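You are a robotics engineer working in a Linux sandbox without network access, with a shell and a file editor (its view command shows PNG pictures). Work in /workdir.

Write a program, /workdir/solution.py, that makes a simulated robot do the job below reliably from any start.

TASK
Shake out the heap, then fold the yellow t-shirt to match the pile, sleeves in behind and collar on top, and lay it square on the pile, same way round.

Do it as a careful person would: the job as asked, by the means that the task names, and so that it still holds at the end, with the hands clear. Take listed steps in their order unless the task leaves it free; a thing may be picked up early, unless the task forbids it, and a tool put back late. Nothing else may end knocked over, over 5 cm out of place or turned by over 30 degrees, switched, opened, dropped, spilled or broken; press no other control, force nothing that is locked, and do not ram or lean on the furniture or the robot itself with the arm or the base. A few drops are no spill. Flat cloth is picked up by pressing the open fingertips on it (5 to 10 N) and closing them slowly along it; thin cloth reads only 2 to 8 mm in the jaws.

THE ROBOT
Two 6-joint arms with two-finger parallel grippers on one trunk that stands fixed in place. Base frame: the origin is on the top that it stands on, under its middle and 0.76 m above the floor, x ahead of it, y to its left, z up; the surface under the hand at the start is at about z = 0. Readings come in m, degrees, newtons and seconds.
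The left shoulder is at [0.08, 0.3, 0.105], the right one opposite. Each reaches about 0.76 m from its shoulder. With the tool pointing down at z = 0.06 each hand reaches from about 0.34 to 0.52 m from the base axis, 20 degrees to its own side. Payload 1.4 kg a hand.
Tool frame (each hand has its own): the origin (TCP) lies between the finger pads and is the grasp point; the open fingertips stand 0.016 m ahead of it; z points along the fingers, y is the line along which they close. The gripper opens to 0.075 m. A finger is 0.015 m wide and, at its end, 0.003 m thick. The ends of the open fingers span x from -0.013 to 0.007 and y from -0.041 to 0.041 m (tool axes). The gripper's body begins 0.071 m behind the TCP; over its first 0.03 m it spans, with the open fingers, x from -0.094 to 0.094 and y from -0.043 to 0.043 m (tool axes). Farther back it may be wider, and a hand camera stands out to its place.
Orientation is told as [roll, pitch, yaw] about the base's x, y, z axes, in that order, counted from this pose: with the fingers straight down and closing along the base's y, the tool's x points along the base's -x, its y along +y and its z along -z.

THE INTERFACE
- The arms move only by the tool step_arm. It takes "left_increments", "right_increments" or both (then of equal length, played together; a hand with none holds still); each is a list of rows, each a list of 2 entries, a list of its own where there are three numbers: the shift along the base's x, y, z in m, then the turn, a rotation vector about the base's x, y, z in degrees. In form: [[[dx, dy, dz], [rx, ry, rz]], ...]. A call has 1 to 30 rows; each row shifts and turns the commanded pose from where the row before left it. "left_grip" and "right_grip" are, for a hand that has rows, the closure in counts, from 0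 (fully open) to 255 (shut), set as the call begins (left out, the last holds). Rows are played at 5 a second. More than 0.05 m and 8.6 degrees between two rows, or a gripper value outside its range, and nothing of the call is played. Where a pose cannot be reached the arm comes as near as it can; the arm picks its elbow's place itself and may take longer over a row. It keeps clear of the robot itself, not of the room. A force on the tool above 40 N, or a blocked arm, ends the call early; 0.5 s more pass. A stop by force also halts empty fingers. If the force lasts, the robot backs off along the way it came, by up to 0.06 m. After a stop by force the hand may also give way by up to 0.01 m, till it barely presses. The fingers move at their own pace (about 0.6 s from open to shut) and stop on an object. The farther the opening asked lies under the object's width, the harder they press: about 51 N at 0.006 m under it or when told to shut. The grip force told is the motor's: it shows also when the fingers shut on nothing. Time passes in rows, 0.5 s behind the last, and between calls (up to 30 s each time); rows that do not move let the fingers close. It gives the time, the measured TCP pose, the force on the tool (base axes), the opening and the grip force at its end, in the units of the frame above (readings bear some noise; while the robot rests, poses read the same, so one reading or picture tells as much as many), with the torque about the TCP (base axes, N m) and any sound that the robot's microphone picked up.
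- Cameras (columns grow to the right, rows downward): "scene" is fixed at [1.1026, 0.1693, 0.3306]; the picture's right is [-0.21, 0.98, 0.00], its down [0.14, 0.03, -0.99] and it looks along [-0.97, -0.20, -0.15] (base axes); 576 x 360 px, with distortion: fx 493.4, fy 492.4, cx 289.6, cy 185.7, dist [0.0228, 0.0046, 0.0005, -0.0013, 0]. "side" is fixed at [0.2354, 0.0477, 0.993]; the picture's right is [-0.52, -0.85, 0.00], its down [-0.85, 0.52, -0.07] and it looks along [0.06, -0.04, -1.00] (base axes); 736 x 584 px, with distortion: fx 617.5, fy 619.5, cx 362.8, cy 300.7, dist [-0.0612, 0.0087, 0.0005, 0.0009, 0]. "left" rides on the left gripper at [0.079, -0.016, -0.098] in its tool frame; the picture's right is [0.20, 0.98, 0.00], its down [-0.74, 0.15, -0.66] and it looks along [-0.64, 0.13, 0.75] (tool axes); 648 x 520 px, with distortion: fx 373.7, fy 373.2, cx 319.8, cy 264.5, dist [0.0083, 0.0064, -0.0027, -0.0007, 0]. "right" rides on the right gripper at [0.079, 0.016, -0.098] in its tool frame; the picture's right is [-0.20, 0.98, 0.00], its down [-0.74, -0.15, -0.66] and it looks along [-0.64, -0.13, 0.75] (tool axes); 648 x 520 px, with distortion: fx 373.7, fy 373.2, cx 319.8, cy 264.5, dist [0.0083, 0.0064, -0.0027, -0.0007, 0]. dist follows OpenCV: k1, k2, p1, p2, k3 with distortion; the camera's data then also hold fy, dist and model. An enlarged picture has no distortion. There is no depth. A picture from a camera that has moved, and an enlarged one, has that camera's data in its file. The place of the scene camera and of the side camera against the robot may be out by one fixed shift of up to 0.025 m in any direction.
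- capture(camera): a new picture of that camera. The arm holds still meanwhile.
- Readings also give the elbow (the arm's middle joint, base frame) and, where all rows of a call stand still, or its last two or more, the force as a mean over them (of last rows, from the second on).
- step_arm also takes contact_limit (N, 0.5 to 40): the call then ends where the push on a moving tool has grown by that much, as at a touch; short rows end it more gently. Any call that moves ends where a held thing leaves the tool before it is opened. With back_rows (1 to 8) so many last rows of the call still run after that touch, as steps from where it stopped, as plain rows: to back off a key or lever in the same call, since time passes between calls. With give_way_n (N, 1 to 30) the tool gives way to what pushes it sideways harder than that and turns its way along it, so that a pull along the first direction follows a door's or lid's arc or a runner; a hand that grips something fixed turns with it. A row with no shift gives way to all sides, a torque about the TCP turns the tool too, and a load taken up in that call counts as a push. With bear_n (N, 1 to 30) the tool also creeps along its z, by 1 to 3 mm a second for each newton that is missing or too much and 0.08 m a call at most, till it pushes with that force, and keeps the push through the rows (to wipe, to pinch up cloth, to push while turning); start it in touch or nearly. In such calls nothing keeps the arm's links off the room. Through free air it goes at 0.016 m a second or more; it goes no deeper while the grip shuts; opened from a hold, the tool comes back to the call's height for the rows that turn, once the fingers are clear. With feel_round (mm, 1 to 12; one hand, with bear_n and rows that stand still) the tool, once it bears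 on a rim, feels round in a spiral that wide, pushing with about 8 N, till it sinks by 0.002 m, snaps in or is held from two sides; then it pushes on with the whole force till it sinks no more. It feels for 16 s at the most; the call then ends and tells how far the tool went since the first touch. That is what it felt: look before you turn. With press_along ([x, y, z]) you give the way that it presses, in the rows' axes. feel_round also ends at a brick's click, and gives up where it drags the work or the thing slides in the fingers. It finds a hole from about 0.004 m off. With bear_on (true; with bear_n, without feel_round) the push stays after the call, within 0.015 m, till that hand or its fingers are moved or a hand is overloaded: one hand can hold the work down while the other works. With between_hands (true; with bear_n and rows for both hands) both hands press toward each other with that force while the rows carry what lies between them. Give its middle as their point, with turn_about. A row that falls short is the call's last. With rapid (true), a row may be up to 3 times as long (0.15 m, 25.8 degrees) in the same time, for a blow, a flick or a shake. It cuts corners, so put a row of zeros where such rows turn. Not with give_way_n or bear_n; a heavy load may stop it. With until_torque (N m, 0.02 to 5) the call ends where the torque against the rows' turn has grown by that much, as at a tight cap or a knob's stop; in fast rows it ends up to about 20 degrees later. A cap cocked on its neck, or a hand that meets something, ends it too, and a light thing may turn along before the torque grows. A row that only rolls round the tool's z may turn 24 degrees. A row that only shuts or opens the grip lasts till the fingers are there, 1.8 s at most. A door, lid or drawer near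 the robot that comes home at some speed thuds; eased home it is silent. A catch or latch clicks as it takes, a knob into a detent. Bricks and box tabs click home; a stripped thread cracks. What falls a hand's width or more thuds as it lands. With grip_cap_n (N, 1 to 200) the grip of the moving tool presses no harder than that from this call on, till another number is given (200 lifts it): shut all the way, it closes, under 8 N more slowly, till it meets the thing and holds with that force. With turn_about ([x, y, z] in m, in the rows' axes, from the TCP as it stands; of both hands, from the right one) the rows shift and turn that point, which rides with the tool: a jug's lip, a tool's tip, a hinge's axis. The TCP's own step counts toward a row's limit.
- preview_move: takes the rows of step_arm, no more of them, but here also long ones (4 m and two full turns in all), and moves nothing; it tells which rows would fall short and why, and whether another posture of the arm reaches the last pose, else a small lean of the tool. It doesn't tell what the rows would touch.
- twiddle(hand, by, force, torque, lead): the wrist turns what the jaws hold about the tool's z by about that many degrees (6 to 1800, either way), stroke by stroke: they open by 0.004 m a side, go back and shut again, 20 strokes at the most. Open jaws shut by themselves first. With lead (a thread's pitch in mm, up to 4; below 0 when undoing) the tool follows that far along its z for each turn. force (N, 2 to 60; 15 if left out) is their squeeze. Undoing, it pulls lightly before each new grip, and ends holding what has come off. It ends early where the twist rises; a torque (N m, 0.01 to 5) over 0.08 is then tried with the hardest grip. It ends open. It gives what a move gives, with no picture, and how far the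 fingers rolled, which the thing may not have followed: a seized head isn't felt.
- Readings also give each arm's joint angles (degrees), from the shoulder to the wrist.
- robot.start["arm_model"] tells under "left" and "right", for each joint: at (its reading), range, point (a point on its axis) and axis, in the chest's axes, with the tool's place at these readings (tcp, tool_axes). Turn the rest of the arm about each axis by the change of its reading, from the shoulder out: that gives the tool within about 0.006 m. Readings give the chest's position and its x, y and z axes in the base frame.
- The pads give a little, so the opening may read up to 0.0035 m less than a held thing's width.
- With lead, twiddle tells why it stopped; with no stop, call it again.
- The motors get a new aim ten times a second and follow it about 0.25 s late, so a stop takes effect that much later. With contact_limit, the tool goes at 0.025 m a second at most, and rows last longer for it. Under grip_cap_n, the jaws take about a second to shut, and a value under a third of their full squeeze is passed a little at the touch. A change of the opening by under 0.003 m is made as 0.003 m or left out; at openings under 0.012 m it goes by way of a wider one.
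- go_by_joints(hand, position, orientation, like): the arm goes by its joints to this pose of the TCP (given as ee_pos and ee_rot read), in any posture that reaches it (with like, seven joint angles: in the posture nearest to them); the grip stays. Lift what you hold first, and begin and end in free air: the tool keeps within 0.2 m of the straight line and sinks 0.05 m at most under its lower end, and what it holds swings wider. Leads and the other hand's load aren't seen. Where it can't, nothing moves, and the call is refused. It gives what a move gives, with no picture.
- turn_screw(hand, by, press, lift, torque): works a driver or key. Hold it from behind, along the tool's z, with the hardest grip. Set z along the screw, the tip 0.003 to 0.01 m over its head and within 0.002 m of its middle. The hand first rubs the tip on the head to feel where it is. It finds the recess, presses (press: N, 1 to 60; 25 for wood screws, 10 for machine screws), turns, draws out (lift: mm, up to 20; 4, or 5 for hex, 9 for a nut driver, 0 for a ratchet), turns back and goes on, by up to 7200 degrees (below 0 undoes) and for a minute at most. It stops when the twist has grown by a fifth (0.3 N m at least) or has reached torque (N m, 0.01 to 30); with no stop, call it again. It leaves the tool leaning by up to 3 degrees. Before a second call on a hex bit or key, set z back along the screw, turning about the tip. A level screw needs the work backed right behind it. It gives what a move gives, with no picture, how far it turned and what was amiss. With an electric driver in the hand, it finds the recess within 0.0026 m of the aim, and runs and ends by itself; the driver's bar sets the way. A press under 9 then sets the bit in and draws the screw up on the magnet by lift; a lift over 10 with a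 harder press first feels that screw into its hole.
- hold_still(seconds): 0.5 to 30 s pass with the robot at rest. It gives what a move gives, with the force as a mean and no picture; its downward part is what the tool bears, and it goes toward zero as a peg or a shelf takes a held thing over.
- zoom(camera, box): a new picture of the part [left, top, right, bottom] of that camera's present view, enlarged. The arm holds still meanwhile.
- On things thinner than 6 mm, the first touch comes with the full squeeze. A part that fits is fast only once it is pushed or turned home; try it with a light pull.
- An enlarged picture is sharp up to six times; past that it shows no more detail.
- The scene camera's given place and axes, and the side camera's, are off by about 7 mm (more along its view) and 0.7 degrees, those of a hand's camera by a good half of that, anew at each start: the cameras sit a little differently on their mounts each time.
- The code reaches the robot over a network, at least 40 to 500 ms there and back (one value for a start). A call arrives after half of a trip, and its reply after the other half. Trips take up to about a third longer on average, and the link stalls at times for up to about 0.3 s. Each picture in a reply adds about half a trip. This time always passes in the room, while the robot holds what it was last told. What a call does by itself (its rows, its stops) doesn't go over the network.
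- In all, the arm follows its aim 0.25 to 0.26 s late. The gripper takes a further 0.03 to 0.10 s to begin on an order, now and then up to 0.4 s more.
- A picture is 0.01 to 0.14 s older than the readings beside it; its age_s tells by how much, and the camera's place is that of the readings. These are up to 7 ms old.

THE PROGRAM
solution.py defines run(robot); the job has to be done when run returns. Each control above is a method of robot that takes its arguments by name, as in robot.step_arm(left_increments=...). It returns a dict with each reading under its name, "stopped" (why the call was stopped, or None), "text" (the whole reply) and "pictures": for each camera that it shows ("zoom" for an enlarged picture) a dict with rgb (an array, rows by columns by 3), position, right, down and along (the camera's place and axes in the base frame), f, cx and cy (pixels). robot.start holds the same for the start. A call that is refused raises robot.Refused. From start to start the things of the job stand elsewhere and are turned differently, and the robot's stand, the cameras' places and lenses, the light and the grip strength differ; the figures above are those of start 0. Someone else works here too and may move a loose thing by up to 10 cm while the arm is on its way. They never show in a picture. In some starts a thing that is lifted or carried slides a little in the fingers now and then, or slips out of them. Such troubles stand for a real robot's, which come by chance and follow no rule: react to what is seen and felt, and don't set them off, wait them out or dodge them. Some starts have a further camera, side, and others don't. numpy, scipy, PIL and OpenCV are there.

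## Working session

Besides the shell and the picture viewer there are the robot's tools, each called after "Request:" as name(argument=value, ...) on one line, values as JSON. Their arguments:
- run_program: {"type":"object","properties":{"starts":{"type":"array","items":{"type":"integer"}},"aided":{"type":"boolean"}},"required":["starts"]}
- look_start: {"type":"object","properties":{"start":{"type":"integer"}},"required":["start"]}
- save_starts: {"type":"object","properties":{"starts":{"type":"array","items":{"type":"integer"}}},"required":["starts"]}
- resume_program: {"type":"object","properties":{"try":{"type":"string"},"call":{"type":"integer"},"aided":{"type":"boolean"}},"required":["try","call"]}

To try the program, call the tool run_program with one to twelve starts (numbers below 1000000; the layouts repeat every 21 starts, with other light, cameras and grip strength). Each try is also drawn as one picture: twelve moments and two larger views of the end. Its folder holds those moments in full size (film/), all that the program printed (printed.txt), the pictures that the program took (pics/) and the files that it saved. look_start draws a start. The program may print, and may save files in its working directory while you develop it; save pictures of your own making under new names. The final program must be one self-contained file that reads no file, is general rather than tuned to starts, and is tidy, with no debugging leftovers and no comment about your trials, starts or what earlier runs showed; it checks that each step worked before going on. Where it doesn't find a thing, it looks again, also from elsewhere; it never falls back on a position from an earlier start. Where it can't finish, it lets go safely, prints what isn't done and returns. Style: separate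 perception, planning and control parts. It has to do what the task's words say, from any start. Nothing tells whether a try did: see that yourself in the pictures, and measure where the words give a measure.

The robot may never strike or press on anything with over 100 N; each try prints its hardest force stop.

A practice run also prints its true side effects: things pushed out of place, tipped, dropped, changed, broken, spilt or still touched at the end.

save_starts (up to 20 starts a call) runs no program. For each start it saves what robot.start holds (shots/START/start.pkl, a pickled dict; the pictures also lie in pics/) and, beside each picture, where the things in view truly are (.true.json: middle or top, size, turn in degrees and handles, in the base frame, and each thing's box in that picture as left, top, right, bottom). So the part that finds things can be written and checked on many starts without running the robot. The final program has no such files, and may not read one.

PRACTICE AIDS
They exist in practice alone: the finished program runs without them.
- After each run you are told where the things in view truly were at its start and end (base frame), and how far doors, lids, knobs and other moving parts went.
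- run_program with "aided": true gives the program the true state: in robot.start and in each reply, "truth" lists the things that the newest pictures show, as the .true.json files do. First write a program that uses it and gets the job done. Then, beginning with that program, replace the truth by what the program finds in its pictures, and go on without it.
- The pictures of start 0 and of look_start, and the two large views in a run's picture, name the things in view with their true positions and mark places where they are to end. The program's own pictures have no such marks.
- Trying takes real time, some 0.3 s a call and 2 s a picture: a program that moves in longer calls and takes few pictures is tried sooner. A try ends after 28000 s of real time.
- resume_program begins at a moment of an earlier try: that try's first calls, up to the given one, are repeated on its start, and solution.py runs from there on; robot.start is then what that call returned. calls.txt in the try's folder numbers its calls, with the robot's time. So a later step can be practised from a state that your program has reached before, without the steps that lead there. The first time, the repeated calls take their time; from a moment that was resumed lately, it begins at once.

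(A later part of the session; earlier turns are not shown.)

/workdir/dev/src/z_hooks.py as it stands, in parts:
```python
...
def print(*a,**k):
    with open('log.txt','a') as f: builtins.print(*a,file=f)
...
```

Request:
run_program(starts=[2,4,5,19,0,3,12,13,17,37,29,35], aided=true)

```text
start 2: the program ran to its end; ended at 310 s after 165 calls; force stops 0; side effects: none; picture: runs/036_start2/film.png
truly, at the start (base frame, m): yellow t-shirt middle [0.205, 0.066, 0.033], its own corners (two of the hem, then the upper outer ends) [[0.131, 0.049, 0.002], [0.182, 0.064, 0.001], [0.257, -0.027, 0.001], [0.139, 0.129, 0.001]], the middle of its top edge [0.284, 0.045, 0.003], 19% lying open; folded blue t-shirt middle [0.339, 0.272, 0.031], turned -100.0 degrees; folded green t-shirt middle [0.336, 0.259, 0.01], turned -102.0 degrees; glass middle [0.635, 0.228, 0.045], turned -174.0 degrees; water carafe middle [0.66, 0.378, 0.105], turned 180.0 degrees; orange middle [0.57, 0.563, 0.038], turned -177.0 degrees; fruit bowl middle [0.605, 0.553, 0.036], turned -180.0 degrees; apple middle [0.642, 0.554, 0.037], turned -179.0 degrees
truly, at the end (base frame, m): yellow t-shirt middle [0.354, 0.004, 0.009], its own corners (two of the hem, then the upper outer ends) [[0.136, -0.094, 0.002], [0.158, 0.115, 0.005], [0.484, 0.134, 0.012], [0.422, -0.131, 0.001]], the middle of its top edge [0.517, -0.013, 0.021], 71% lying open; folded blue t-shirt middle [0.339, 0.272, 0.031], turned -100.0 degrees; folded green t-shirt middle [0.336, 0.259, 0.01], turned -102.0 degrees; water carafe middle [0.66, 0.378, 0.105], turned 180.0 degrees; glass middle [0.635, 0.228, 0.045], turned -174.0 degrees

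start 4: the program ran to its end; ended at 302 s after 177 calls; force stops 0; side effects: none; picture: runs/036_start4/film.png
truly, at the start (base frame, m): yellow t-shirt middle [0.204, 0.036, 0.033], its own corners (two of the hem, then the upper outer ends) [[0.127, 0.039, 0.002], [0.181, 0.04, 0.001], [0.229, -0.067, 0.001], [0.157, 0.115, 0.001]], the middle of its top edge [0.274, -0.005, 0.003], 19% lying open; folded blue t-shirt middle [0.324, 0.264, 0.031], turned -67.0 degrees; folded green t-shirt middle [0.326, 0.256, 0.01], turned -70.0 degrees; glass middle [0.616, 0.263, 0.045], turned -170.0 degrees; water carafe middle [0.66, 0.378, 0.105], turned 180.0 degrees; orange middle [0.57, 0.563, 0.038], turned -177.0 degrees; fruit bowl middle [0.605, 0.553, 0.036], turned -180.0 degrees; apple middle [0.642, 0.554, 0.037], turned -179.0 degrees
truly, at the end (base frame, m): yellow t-shirt middle [0.45, 0.016, 0.021], its own corners (two of the hem, then the upper outer ends) [[0.438, -0.03, 0.002], [0.458, -0.037, 0.001], [0.482, -0.006, 0.018], [0.495, 0.062, 0.001]], the middle of its top edge [0.577, 0.028, 0.003], 29% lying open; folded blue t-shirt middle [0.317, 0.276, 0.031], turned -75.0 degrees; folded green t-shirt middle [0.325, 0.257, 0.01], turned -71.0 degrees; glass middle [0.616, 0.263, 0.045], turned -170.0 degrees; water carafe middle [0.66, 0.378, 0.105], turned 180.0 degrees

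start 5: the program ran to its end; ended at 323 s after 178 calls; force stops 0; side effects: none; picture: runs/036_start5/film.png
truly, at the start (base frame, m): yellow t-shirt middle [0.229, 0.043, 0.033], its own corners (two of the hem, then the upper outer ends) [[0.153, 0.037, 0.002], [0.206, 0.045, 0.001], [0.267, -0.055, 0.001], [0.172, 0.115, 0.001]], the middle of its top edge [0.304, 0.012, 0.003], 18% lying open; folded blue t-shirt middle [0.299, 0.301, 0.031], turned -70.0 degrees; folded green t-shirt middle [0.301, 0.296, 0.01], turned -73.0 degrees; water carafe middle [0.66, 0.378, 0.105], turned 180.0 degrees; glass middle [0.657, 0.221, 0.045], turned -178.0 degrees; orange middle [0.57, 0.563, 0.038], turned -177.0 degrees; fruit bowl middle [0.605, 0.553, 0.036], turned -180.0 degrees; apple middle [0.642, 0.554, 0.037], turned -179.0 degrees
truly, at the end (base frame, m): yellow t-shirt middle [0.368, -0.018, 0.016], its own corners (two of the hem, then the upper outer ends) [[0.414, -0.027, 0.001], [0.349, -0.076, 0.002], [0.4, -0.065, 0.015], [0.408, -0.074, 0.007]], the middle of its top edge [0.371, -0.12, 0.006], 28% lying open; folded blue t-shirt middle [0.299, 0.301, 0.031], turned -70.0 degrees; folded green t-shirt middle [0.301, 0.296, 0.01], turned -73.0 degrees; water carafe middle [0.66, 0.378, 0.105], turned 180.0 degrees; glass middle [0.657, 0.221, 0.045], turned -178.0 degrees

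start 19: the program ran to its end; ended at 320 s after 171 calls; force stops 0; side effects: none; picture: runs/036_start19/film.png
truly, at the start (base frame, m): yellow t-shirt middle [0.228, 0.044, 0.033], its own corners (two of the hem, then the upper outer ends) [[0.153, 0.031, 0.002], [0.205, 0.043, 0.001], [0.275, -0.051, 0.001], [0.166, 0.111, 0.001]], the middle of its top edge [0.306, 0.019, 0.003], 19% lying open; folded blue t-shirt middle [0.338, 0.268, 0.031], turned -95.0 degrees; folded green t-shirt middle [0.336, 0.255, 0.01], turned -97.0 degrees; glass middle [0.609, 0.256, 0.045], turned 162.0 degrees; water carafe middle [0.66, 0.378, 0.105], turned 180.0 degrees; orange middle [0.57, 0.563, 0.038], turned -177.0 degrees; fruit bowl middle [0.605, 0.553, 0.036], turned -180.0 degrees; apple middle [0.642, 0.554, 0.037], turned -179.0 degrees
truly, at the end (base frame, m): yellow t-shirt middle [0.472, -0.018, 0.006], its own corners (two of the hem, then the upper outer ends) [[0.243, 0.118, 0.002], [0.274, -0.174, 0.003], [0.517, -0.075, 0.001], [0.537, 0.092, 0.001]], the middle of its top edge [0.663, -0.005, 0.008], 78% lying open; folded blue t-shirt middle [0.339, 0.269, 0.031], turned -95.0 degrees; folded green t-shirt middle [0.336, 0.256, 0.01], turned -97.0 degrees; glass middle [0.609, 0.256, 0.045], turned 162.0 degrees; water carafe middle [0.66, 0.378, 0.105], turned 180.0 degrees

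start 0: the program ran to its end; ended at 317 s after 145 calls; force stops 0; side effects: none; picture: runs/036_start0/film.png
truly, at the start (base frame, m): yellow t-shirt middle [0.313, 0.003, 0.033], its own corners (two of the hem, then the upper outer ends) [[0.352, 0.069, 0.002], [0.328, 0.021, 0.001], [0.21, 0.028, 0.001], [0.405, 0.008, 0.001]], the middle of its top edge [0.245, -0.041, 0.003], 19% lying open; folded blue t-shirt middle [0.313, -0.337, 0.031], turned 136.0 degrees; folded green t-shirt middle [0.307, -0.33, 0.01], turned 133.0 degrees; orange middle [0.349, -0.659, 0.038], turned 48.0 degrees; glass middle [0.074, -0.478, 0.045], turned 34.0 degrees; water carafe middle [0.154, -0.593, 0.105], turned 45.0 degrees; fruit bowl middle [0.317, -0.677, 0.036], turned 45.0 degrees; apple middle [0.291, -0.704, 0.037], turned 46.0 degrees
truly, at the end (base frame, m): yellow t-shirt middle [0.27, -0.085, 0.01], its own corners (two of the hem, then the upper outer ends) [[0.438, 0.083, 0.018], [0.146, 0.136, 0.012], [0.148, -0.108, 0.001], [0.469, -0.199, 0.001]], the middle of its top edge [0.303, -0.164, 0.007], 69% lying open; folded blue t-shirt middle [0.313, -0.337, 0.031], turned 136.0 degrees; folded green t-shirt middle [0.307, -0.33, 0.01], turned 133.0 degrees; water carafe middle [0.154, -0.593, 0.105], turned 45.0 degrees

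start 3: the program ran to its end; ended at 309 s after 167 calls; force stops 0; side effects: none; picture: runs/036_start3/film.png
truly, at the start (base frame, m): yellow t-shirt middle [0.361, -0.055, 0.033], its own corners (two of the hem, then the upper outer ends) [[0.395, 0.014, 0.002], [0.374, -0.035, 0.001], [0.257, -0.037, 0.001], [0.452, -0.043, 0.001]], the middle of its top edge [0.296, -0.103, 0.003], 19% lying open; folded blue t-shirt middle [0.418, -0.363, 0.031], turned 121.0 degrees; folded green t-shirt middle [0.414, -0.354, 0.01], turned 119.0 degrees; glass middle [0.146, -0.525, 0.045], turned 47.0 degrees; water carafe middle [0.225, -0.663, 0.105], turned 45.0 degrees; orange middle [0.419, -0.73, 0.038], turned 48.0 degrees
truly, at the end (base frame, m): yellow t-shirt middle [0.419, -0.052, 0.011], its own corners (two of the hem, then the upper outer ends) [[0.25, 0.041, 0.004], [0.187, -0.137, 0.005], [0.432, -0.084, 0.012], [0.512, 0.064, 0.005]], the middle of its top edge [0.562, -0.114, 0.002], 56% lying open; folded blue t-shirt middle [0.418, -0.363, 0.031], turned 121.0 degrees; folded green t-shirt middle [0.414, -0.354, 0.01], turned 119.0 degrees; glass middle [0.146, -0.525, 0.045], turned 47.0 degrees

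start 12: the program ran to its end; ended at 326 s after 170 calls; force stops 0; side effects: none; picture: runs/036_start12/film.png
truly, at the start (base frame, m): yellow t-shirt middle [0.287, -0.062, 0.033], its own corners (two of the hem, then the upper outer ends) [[0.316, 0.009, 0.002], [0.298, -0.042, 0.001], [0.181, -0.051, 0.001], [0.377, -0.044, 0.001]], the middle of its top edge [0.225, -0.114, 0.003], 19% lying open; folded blue t-shirt middle [0.325, -0.364, 0.031], turned 166.0 degrees; folded green t-shirt middle [0.316, -0.357, 0.01], turned 163.0 degrees; glass middle [0.075, -0.583, 0.045], turned 27.0 degrees; water carafe middle [0.154, -0.663, 0.105], turned 45.0 degrees; orange middle [0.349, -0.73, 0.038], turned 48.0 degrees
truly, at the end (base frame, m): yellow t-shirt middle [0.21, -0.024, 0.01], its own corners (two of the hem, then the upper outer ends) [[0.234, 0.193, 0.003], [0.393, 0.013, 0.005], [0.249, -0.214, 0.008], [0.199, 0.072, 0.006]], the middle of its top edge [0.168, -0.127, 0.019], 55% lying open; folded blue t-shirt middle [0.325, -0.365, 0.031], turned 166.0 degrees; folded green t-shirt middle [0.315, -0.359, 0.01], turned 163.0 degrees

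start 13: the program ran to its end; ended at 305 s after 155 calls; force stops 0; side effects: none; picture: runs/036_start13/film.png
truly, at the start (base frame, m): yellow t-shirt middle [0.249, 0.01, 0.033], its own corners (two of the hem, then the upper outer ends) [[0.268, 0.084, 0.002], [0.257, 0.031, 0.001], [0.143, 0.006, 0.001], [0.335, 0.04, 0.001]], the middle of its top edge [0.194, -0.051, 0.003], 19% lying open; folded blue t-shirt middle [0.309, -0.342, 0.031], turned 131.0 degrees; folded green t-shirt middle [0.302, -0.332, 0.01], turned 129.0 degrees; orange middle [0.278, -0.659, 0.038], turned 48.0 degrees; glass middle [0.016, -0.448, 0.045], turned 72.0 degrees; fruit bowl middle [0.246, -0.677, 0.036], turned 45.0 degrees; water carafe middle [0.083, -0.593, 0.105], turned 45.0 degrees
truly, at the end (base frame, m): yellow t-shirt middle [0.416, -0.093, 0.009], its own corners (two of the hem, then the upper outer ends) [[0.241, 0.091, 0.002], [0.184, -0.106, 0.002], [0.467, -0.141, 0.001], [0.461, -0.011, 0.001]], the middle of its top edge [0.603, -0.165, 0.004], 64% lying open; folded blue t-shirt middle [0.309, -0.342, 0.031], turned 131.0 degrees; folded green t-shirt middle [0.302, -0.332, 0.01], turned 129.0 degrees

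start 17: the program ran to its end; ended at 305 s after 166 calls; force stops 0; side effects: none; picture: runs/036_start17/film.png
truly, at the start (base frame, m): yellow t-shirt middle [0.336, 0.003, 0.033], its own corners (two of the hem, then the upper outer ends) [[0.365, 0.073, 0.002], [0.347, 0.023, 0.001], [0.23, 0.013, 0.001], [0.426, 0.02, 0.001]], the middle of its top edge [0.274, -0.05, 0.003], 19% lying open; folded blue t-shirt middle [0.359, -0.322, 0.031], turned 149.0 degrees; folded green t-shirt middle [0.356, -0.322, 0.01], turned 146.0 degrees; glass middle [0.164, -0.49, 0.045], turned 48.0 degrees
truly, at the end (base frame, m): yellow t-shirt middle [0.437, -0.048, 0.006], its own corners (two of the hem, then the upper outer ends) [[0.277, 0.156, 0.002], [0.183, -0.108, 0.01], [0.435, -0.184, 0.001], [0.557, 0.078, 0.001]], the middle of its top edge [0.623, -0.11, 0.002], 83% lying open; folded blue t-shirt middle [0.359, -0.322, 0.031], turned 149.0 degrees; folded green t-shirt middle [0.356, -0.322, 0.01], turned 146.0 degrees; glass middle [0.164, -0.49, 0.045], turned 48.0 degrees

start 37: the program ran to its end; ended at 322 s after 186 calls; force stops 0; side effects: none; picture: runs/036_start37/film.png
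truly, at the start (base frame, m): yellow t-shirt middle [0.364, 0.028, 0.033], its own corners (two of the hem, then the upper outer ends) [[0.421, 0.079, 0.002], [0.383, 0.041, 0.001], [0.274, 0.083, 0.001], [0.453, 0.005, 0.001]], the middle of its top edge [0.285, 0.007, 0.003], 19% lying open; folded blue t-shirt middle [0.427, -0.306, 0.031], turned 155.0 degrees; folded green t-shirt middle [0.421, -0.303, 0.01], turned 152.0 degrees; glass middle [0.166, -0.472, 0.045], turned 82.0 degrees; water carafe middle [0.225, -0.593, 0.105], turned 45.0 degrees
truly, at the end (base frame, m): yellow t-shirt middle [0.444, -0.059, 0.018], its own corners (two of the hem, then the upper outer ends) [[0.506, 0.005, 0.001], [0.49, -0.106, 0.002], [0.475, -0.103, 0.018], [0.476, -0.077, 0.009]], the middle of its top edge [0.582, -0.047, 0.004], 33% lying open; folded blue t-shirt middle [0.427, -0.306, 0.031], turned 155.0 degrees; folded green t-shirt middle [0.421, -0.303, 0.01], turned 152.0 degrees; glass middle [0.166, -0.472, 0.045], turned 82.0 degrees; water carafe middle [0.225, -0.593, 0.105], turned 45.0 degrees

start 29: the program ran to its end; ended at 300 s after 162 calls; force stops 0; side effects: none; picture: runs/036_start29/film.png
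truly, at the start (base frame, m): yellow t-shirt middle [0.425, 0.108, 0.033], its own corners (two of the hem, then the upper outer ends) [[0.418, 0.184, 0.002], [0.426, 0.131, 0.001], [0.327, 0.068, 0.001], [0.497, 0.165, 0.001]], the middle of its top edge [0.395, 0.032, 0.003], 19% lying open; glass middle [0.66, -0.348, 0.045], turned 90.0 degrees; water carafe middle [0.778, -0.36, 0.105], turned 90.0 degrees; folded blue t-shirt middle [0.713, -0.03, 0.031], turned 169.0 degrees; folded green t-shirt middle [0.701, -0.027, 0.01], turned 166.0 degrees
truly, at the end (base frame, m): yellow t-shirt middle [0.277, -0.072, 0.019], its own corners (two of the hem, then the upper outer ends) [[0.321, -0.137, 0.002], [0.204, -0.099, 0.001], [0.2, -0.119, 0.001], [0.296, -0.138, 0.003]], the middle of its top edge [0.249, -0.192, 0.003], 29% lying open; glass middle [0.66, -0.348, 0.045], turned 90.0 degrees

start 35: the program ran to its end; ended at 311 s after 165 calls; force stops 0; side effects: none; picture: runs/036_start35/film.png
truly, at the start (base frame, m): yellow t-shirt middle [0.453, 0.13, 0.033], its own corners (two of the hem, then the upper outer ends) [[0.42, 0.199, 0.002], [0.446, 0.152, 0.001], [0.374, 0.059, 0.001], [0.5, 0.209, 0.001]], the middle of its top edge [0.45, 0.049, 0.003], 19% lying open; glass middle [0.645, -0.332, 0.045], turned 103.0 degrees; water carafe middle [0.778, -0.36, 0.105], turned 90.0 degrees
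truly, at the end (base frame, m): yellow t-shirt middle [0.311, -0.005, 0.015], its own corners (two of the hem, then the upper outer ends) [[0.347, 0.135, 0.002], [0.302, -0.028, 0.001], [0.29, -0.237, 0.002], [0.348, 0.195, 0.009]], the middle of its top edge [0.332, -0.029, 0.002], 39% lying open; glass middle [0.645, -0.332, 0.045], turned 103.0 degrees
```

```bash
cd /workdir/dev; cat story.py; for s in 2 4 5 19 0 3 12 13 17 37 29 35; do echo "== $s: $(grep -E 'MOVE|none' ../runs/036_start$s/log.txt | awk '{printf "%s%s ", ($1=="none"?"!":""), $2}')"; done
```

```text
"""story.py RUN STARTS [W] [box] [from]: one row of maps per start, each labelled with the move that led to it"""
import sys,glob,re
from common import *
run=sys.argv[1]; starts=sys.argv[2].split(',') if sys.argv[2]!='all' else sorted([d.split('start')[1] for d in glob.glob(f'../runs/{run}_start*')],key=int)
W=int(sys.argv[3]) if len(sys.argv)>3 else 200; x0,x1,y0,y1=eval(sys.argv[4]) if len(sys.argv)>4 and sys.argv[4] else (0.08,0.68,-0.36,0.28)
sel=eval(sys.argv[5]) if len(sys.argv)>5 else slice(1,None); cols=1600//W; rows=[]
for s in starts:
    d=f'../runs/{run}_start{s}'; lab={}; last=''
    for l in open(d+'/log.txt'):
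        m=re.match(r'\s+plan_(\w+) \((\[.*?\]),(None)?',l)
        if m and not m[3]: last=m[1][:5]+re.sub(r"[\[\]']",'',m[2])
        m=re.match(r'\s+MOVE (\S*)',l)
        if m: last=m[1]
        m=re.match(r'\s+LOOK (\d+)',l)
        if m: lab[int(m[1])]=last; last=''
    ims=[]
    for f in sorted(glob.glob(d+'/map_*.png'))[sel]:
        im=rd(f)[int((x0+0.1)/0.002):int((x1+0.1)/0.002),int((y0+0.7)/0.002):int((y1+0.7)/0.002)][::-1,::-1]; n=int(f[-7:-4])
        im=cv2.resize(im,(W,int(W*im.shape[0]/im.shape[1])),interpolation=cv2.INTER_AREA if W<im.shape[1] else cv2.INTER_CUBIC); cv2.putText(im,f'{s}:{n} {lab.get(n,"")}',(2,12),0,0.45,(255,0,0),1); ims.append(im)
    if not ims: continue
    if len(sys.argv)>6: rows+=ims
    else: rows+=ims+[np.zeros_like(ims[0])]*(-len(ims)%cols)
out=sheet(rows,cols); save('m.png',out); print(out.shape)
== 2: draw shake shake-hem tuck tuck halve smooth-collar !shake shake-hem shake-hem shake-hem shake-hem 
== 4: draw shake shake shake-hem shake-hem shake-hem smooth smooth !shake-hem !shake !shake-hem shake-hem tuck tuck halve smooth-collar 
== 5: draw shake shake-hem smooth tuck tuck tuck halve smooth-collar !shake-hem shake-hem tuck tuck halve 
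== 19: draw shake shake-hem smooth tuck draw shake !shake-hem shake-hem shake-hem shake-hem smooth 
== 0: draw shake shake-hem tuck tuck halve smooth-collar smooth smooth !shake shake-hem 
== 3: draw shake shake-hem shake-hem smooth smooth tuck tuck halve smooth-collar smooth 
== 12: draw shake shake-hem smooth tuck tuck halve carry !carry lift draw shake 
== 13: draw shake shake-hem smooth tuck tuck halve smooth-collar smooth-collar smooth smooth 
== 17: draw shake shake shake shake-hem smooth smooth tuck tuck draw shake smooth 
== 37: draw shake draw shake shake-hem smooth smooth tuck tuck tuck tuck halve 
== 29: draw shake shake-hem tuck tuck halve smooth-collar !shake-hem shake-hem tuck tuck halve 
== 35: draw shake shake-hem shake-hem smooth tuck tuck tuck halve !carry lift !carry !lift draw draw 
```

```bash
cd /workdir/dev; python3 story.py 036 all 130 "(0.08,0.68,-0.3,0.36)"; python3 -c "
from PIL import Image; print(Image.open('out/m.png').size)"
```

```text
(1521, 1560, 3)
(1560, 1521)
```

View /workdir/dev/out/m.png

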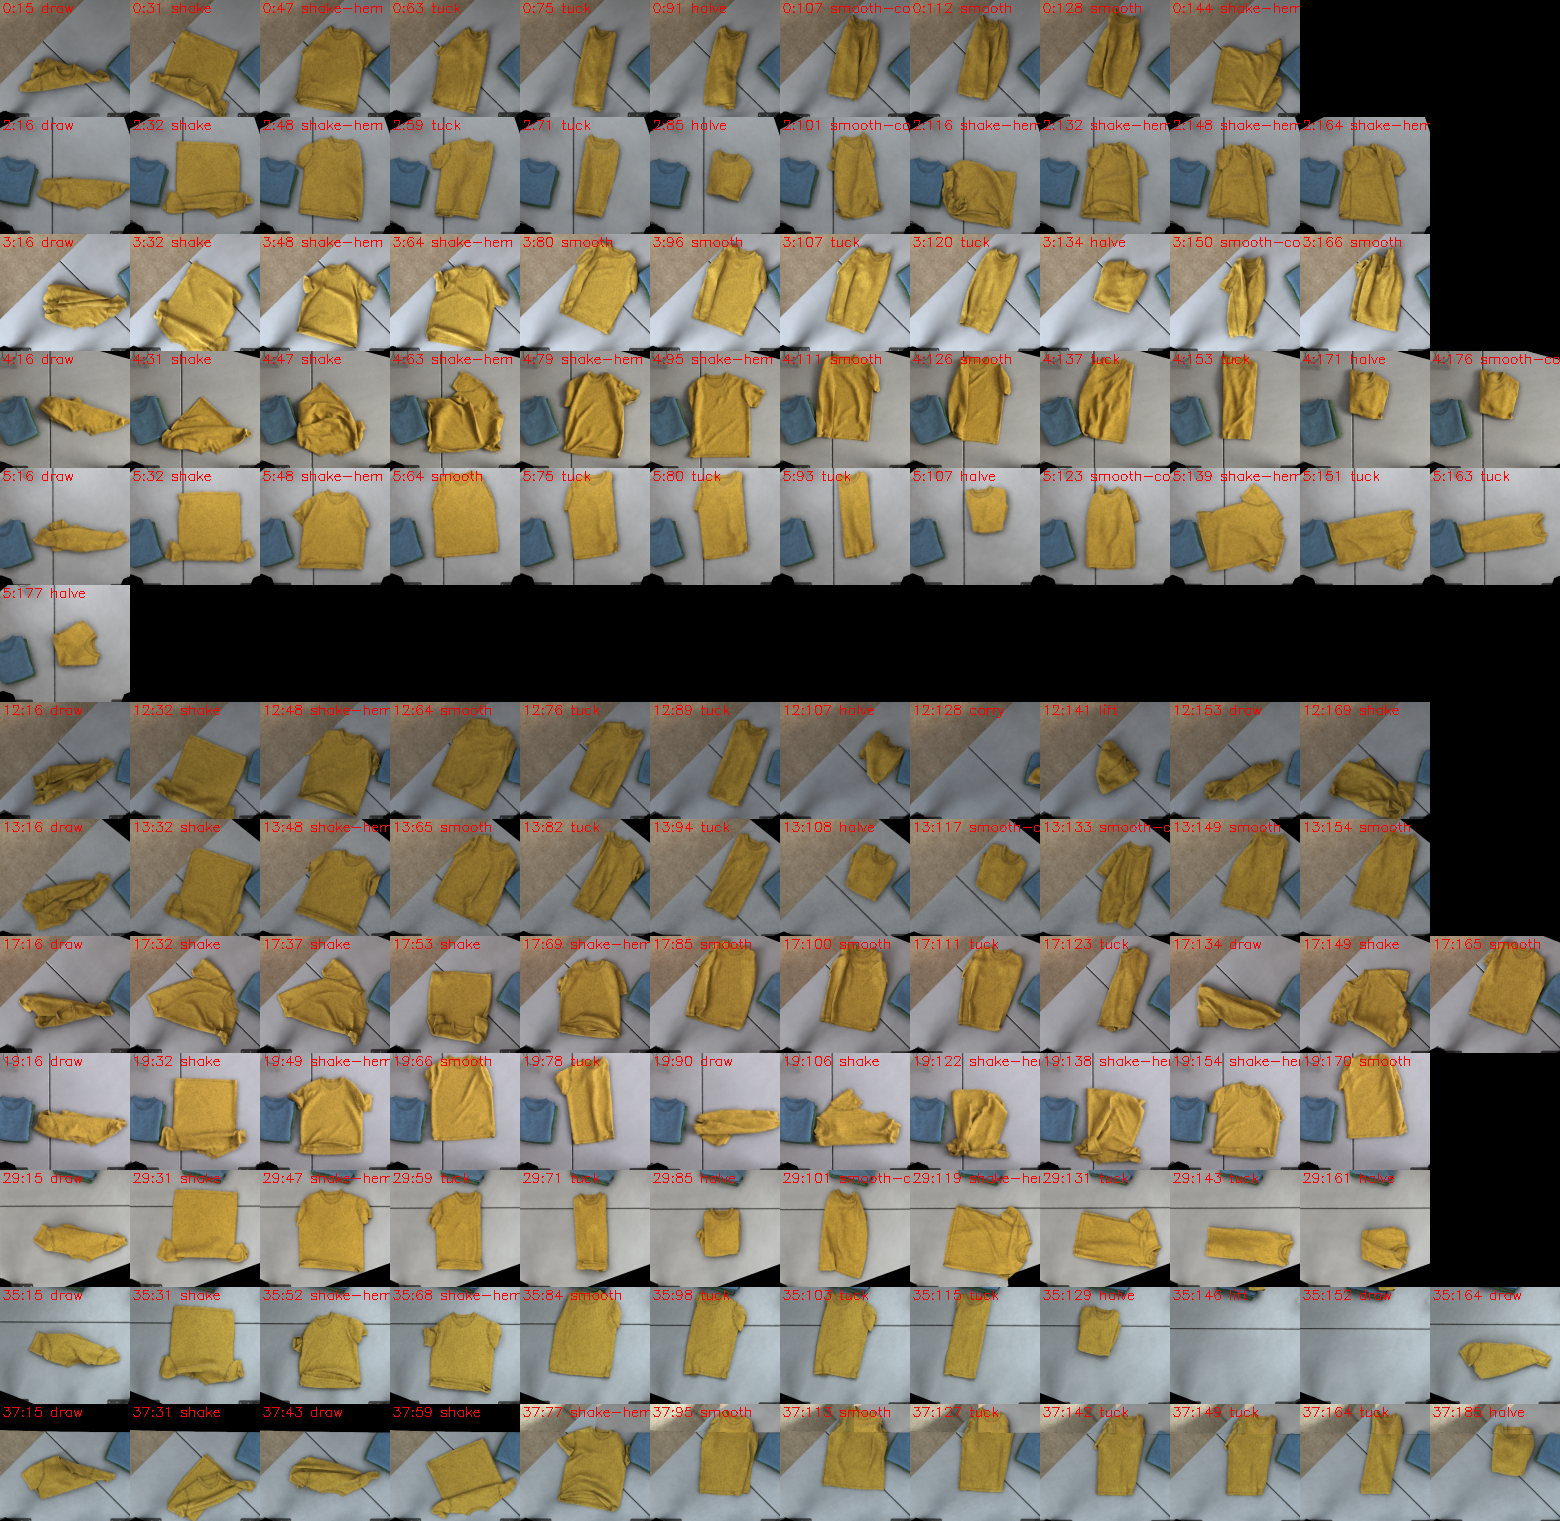

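```bash
cd /workdir/dev; cat crop.py; for s in 2 4 5 0 3 12 13 37 29 35; do echo "== $s"; grep -E 'find_package|untidiness|off_square|pile_stands' ../runs/036_start$s/log.txt | cut -c1-220; done
```

```text
"""crop.py RUN W box S:N,N ... : enlarged maps"""
import sys,glob
from common import *
run=sys.argv[1]; W=int(sys.argv[2]); x0,x1,y0,y1=eval(sys.argv[3]) if sys.argv[3] else (0.06,0.66,-0.34,0.26); ims=[]
for a in sys.argv[4:]:
    s,ns=a.split(':'); r=run
    if '/' in s: r,s=s.split('/')
    fs=sorted(glob.glob(f'../runs/{r}_start{s}/map_*.png'))
    for n in ns.split(','):
        f=fs[int(n)] if n[0]=='-' else f'../runs/{r}_start{s}/map_{int(n):03d}.png'
        im=rd(f)[int((x0+0.1)/0.002):int((x1+0.1)/0.002),int((y0+0.7)/0.002):int((y1+0.7)/0.002)][::-1,::-1]
        im=cv2.resize(im,(W,int(W*im.shape[0]/im.shape[1])),interpolation=cv2.INTER_CUBIC)
        m=im.astype(np.float32); im=np.clip(m*215/np.percentile(m,99),0,255).astype(np.uint8).copy()
        cv2.putText(im,f'{s}:{f[-7:-4]}',(2,14),0,0.5,(255,0,0),1); ims.append(im)
out=sheet(ims,1600//W); save('m.png',out); print(out.shape)
== 2
    find_package [([0.486,-0.071],167.2),0.2303,0.2077,0.0068,0.0061,False]
    untidiness 1.2
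== 4
    find_package [([0.565,-0.002],169.9),0.2298,0.1999,0.0068,0.0055,False]
    untidiness 1.2
== 5
    find_package [([0.574,-0.026],-175.1),0.229,0.2002,0.0084,0.0054,False]
    untidiness 1.2
== 0
== 3
    find_package [([0.521,-0.087],161.2),0.2456,0.2259,0.0107,0.0137,True]
    untidiness 1.709
== 12
    find_package [([0.48,-0.216],141.3),0.2206,0.1877,0.0053,0.0077,True]
    untidiness 0.9591
    find_package [([0.268,-0.477],67.1),0.2139,0.2279,0.0107,0.0128,False]
    untidiness 1.6773
    untidiness 1.6773
== 13
    find_package [([0.513,-0.138],159.6),0.2584,0.2248,0.0078,0.014,True]
    untidiness 1.754
== 37
== 29
    find_package [([0.47,0.009],179.8),0.2404,0.218,0.014,0.0076,True]
    untidiness 1.2785
== 35
    find_package [([0.563,0.042],170.8),0.24,0.2062,0.0073,0.0076,True]
    untidiness 0.9491
    find_package [([0.722,-0.105],72.4),0.2861,0.1392,0.0085,0.012,False]
    untidiness 3.003
    untidiness 3.003
```

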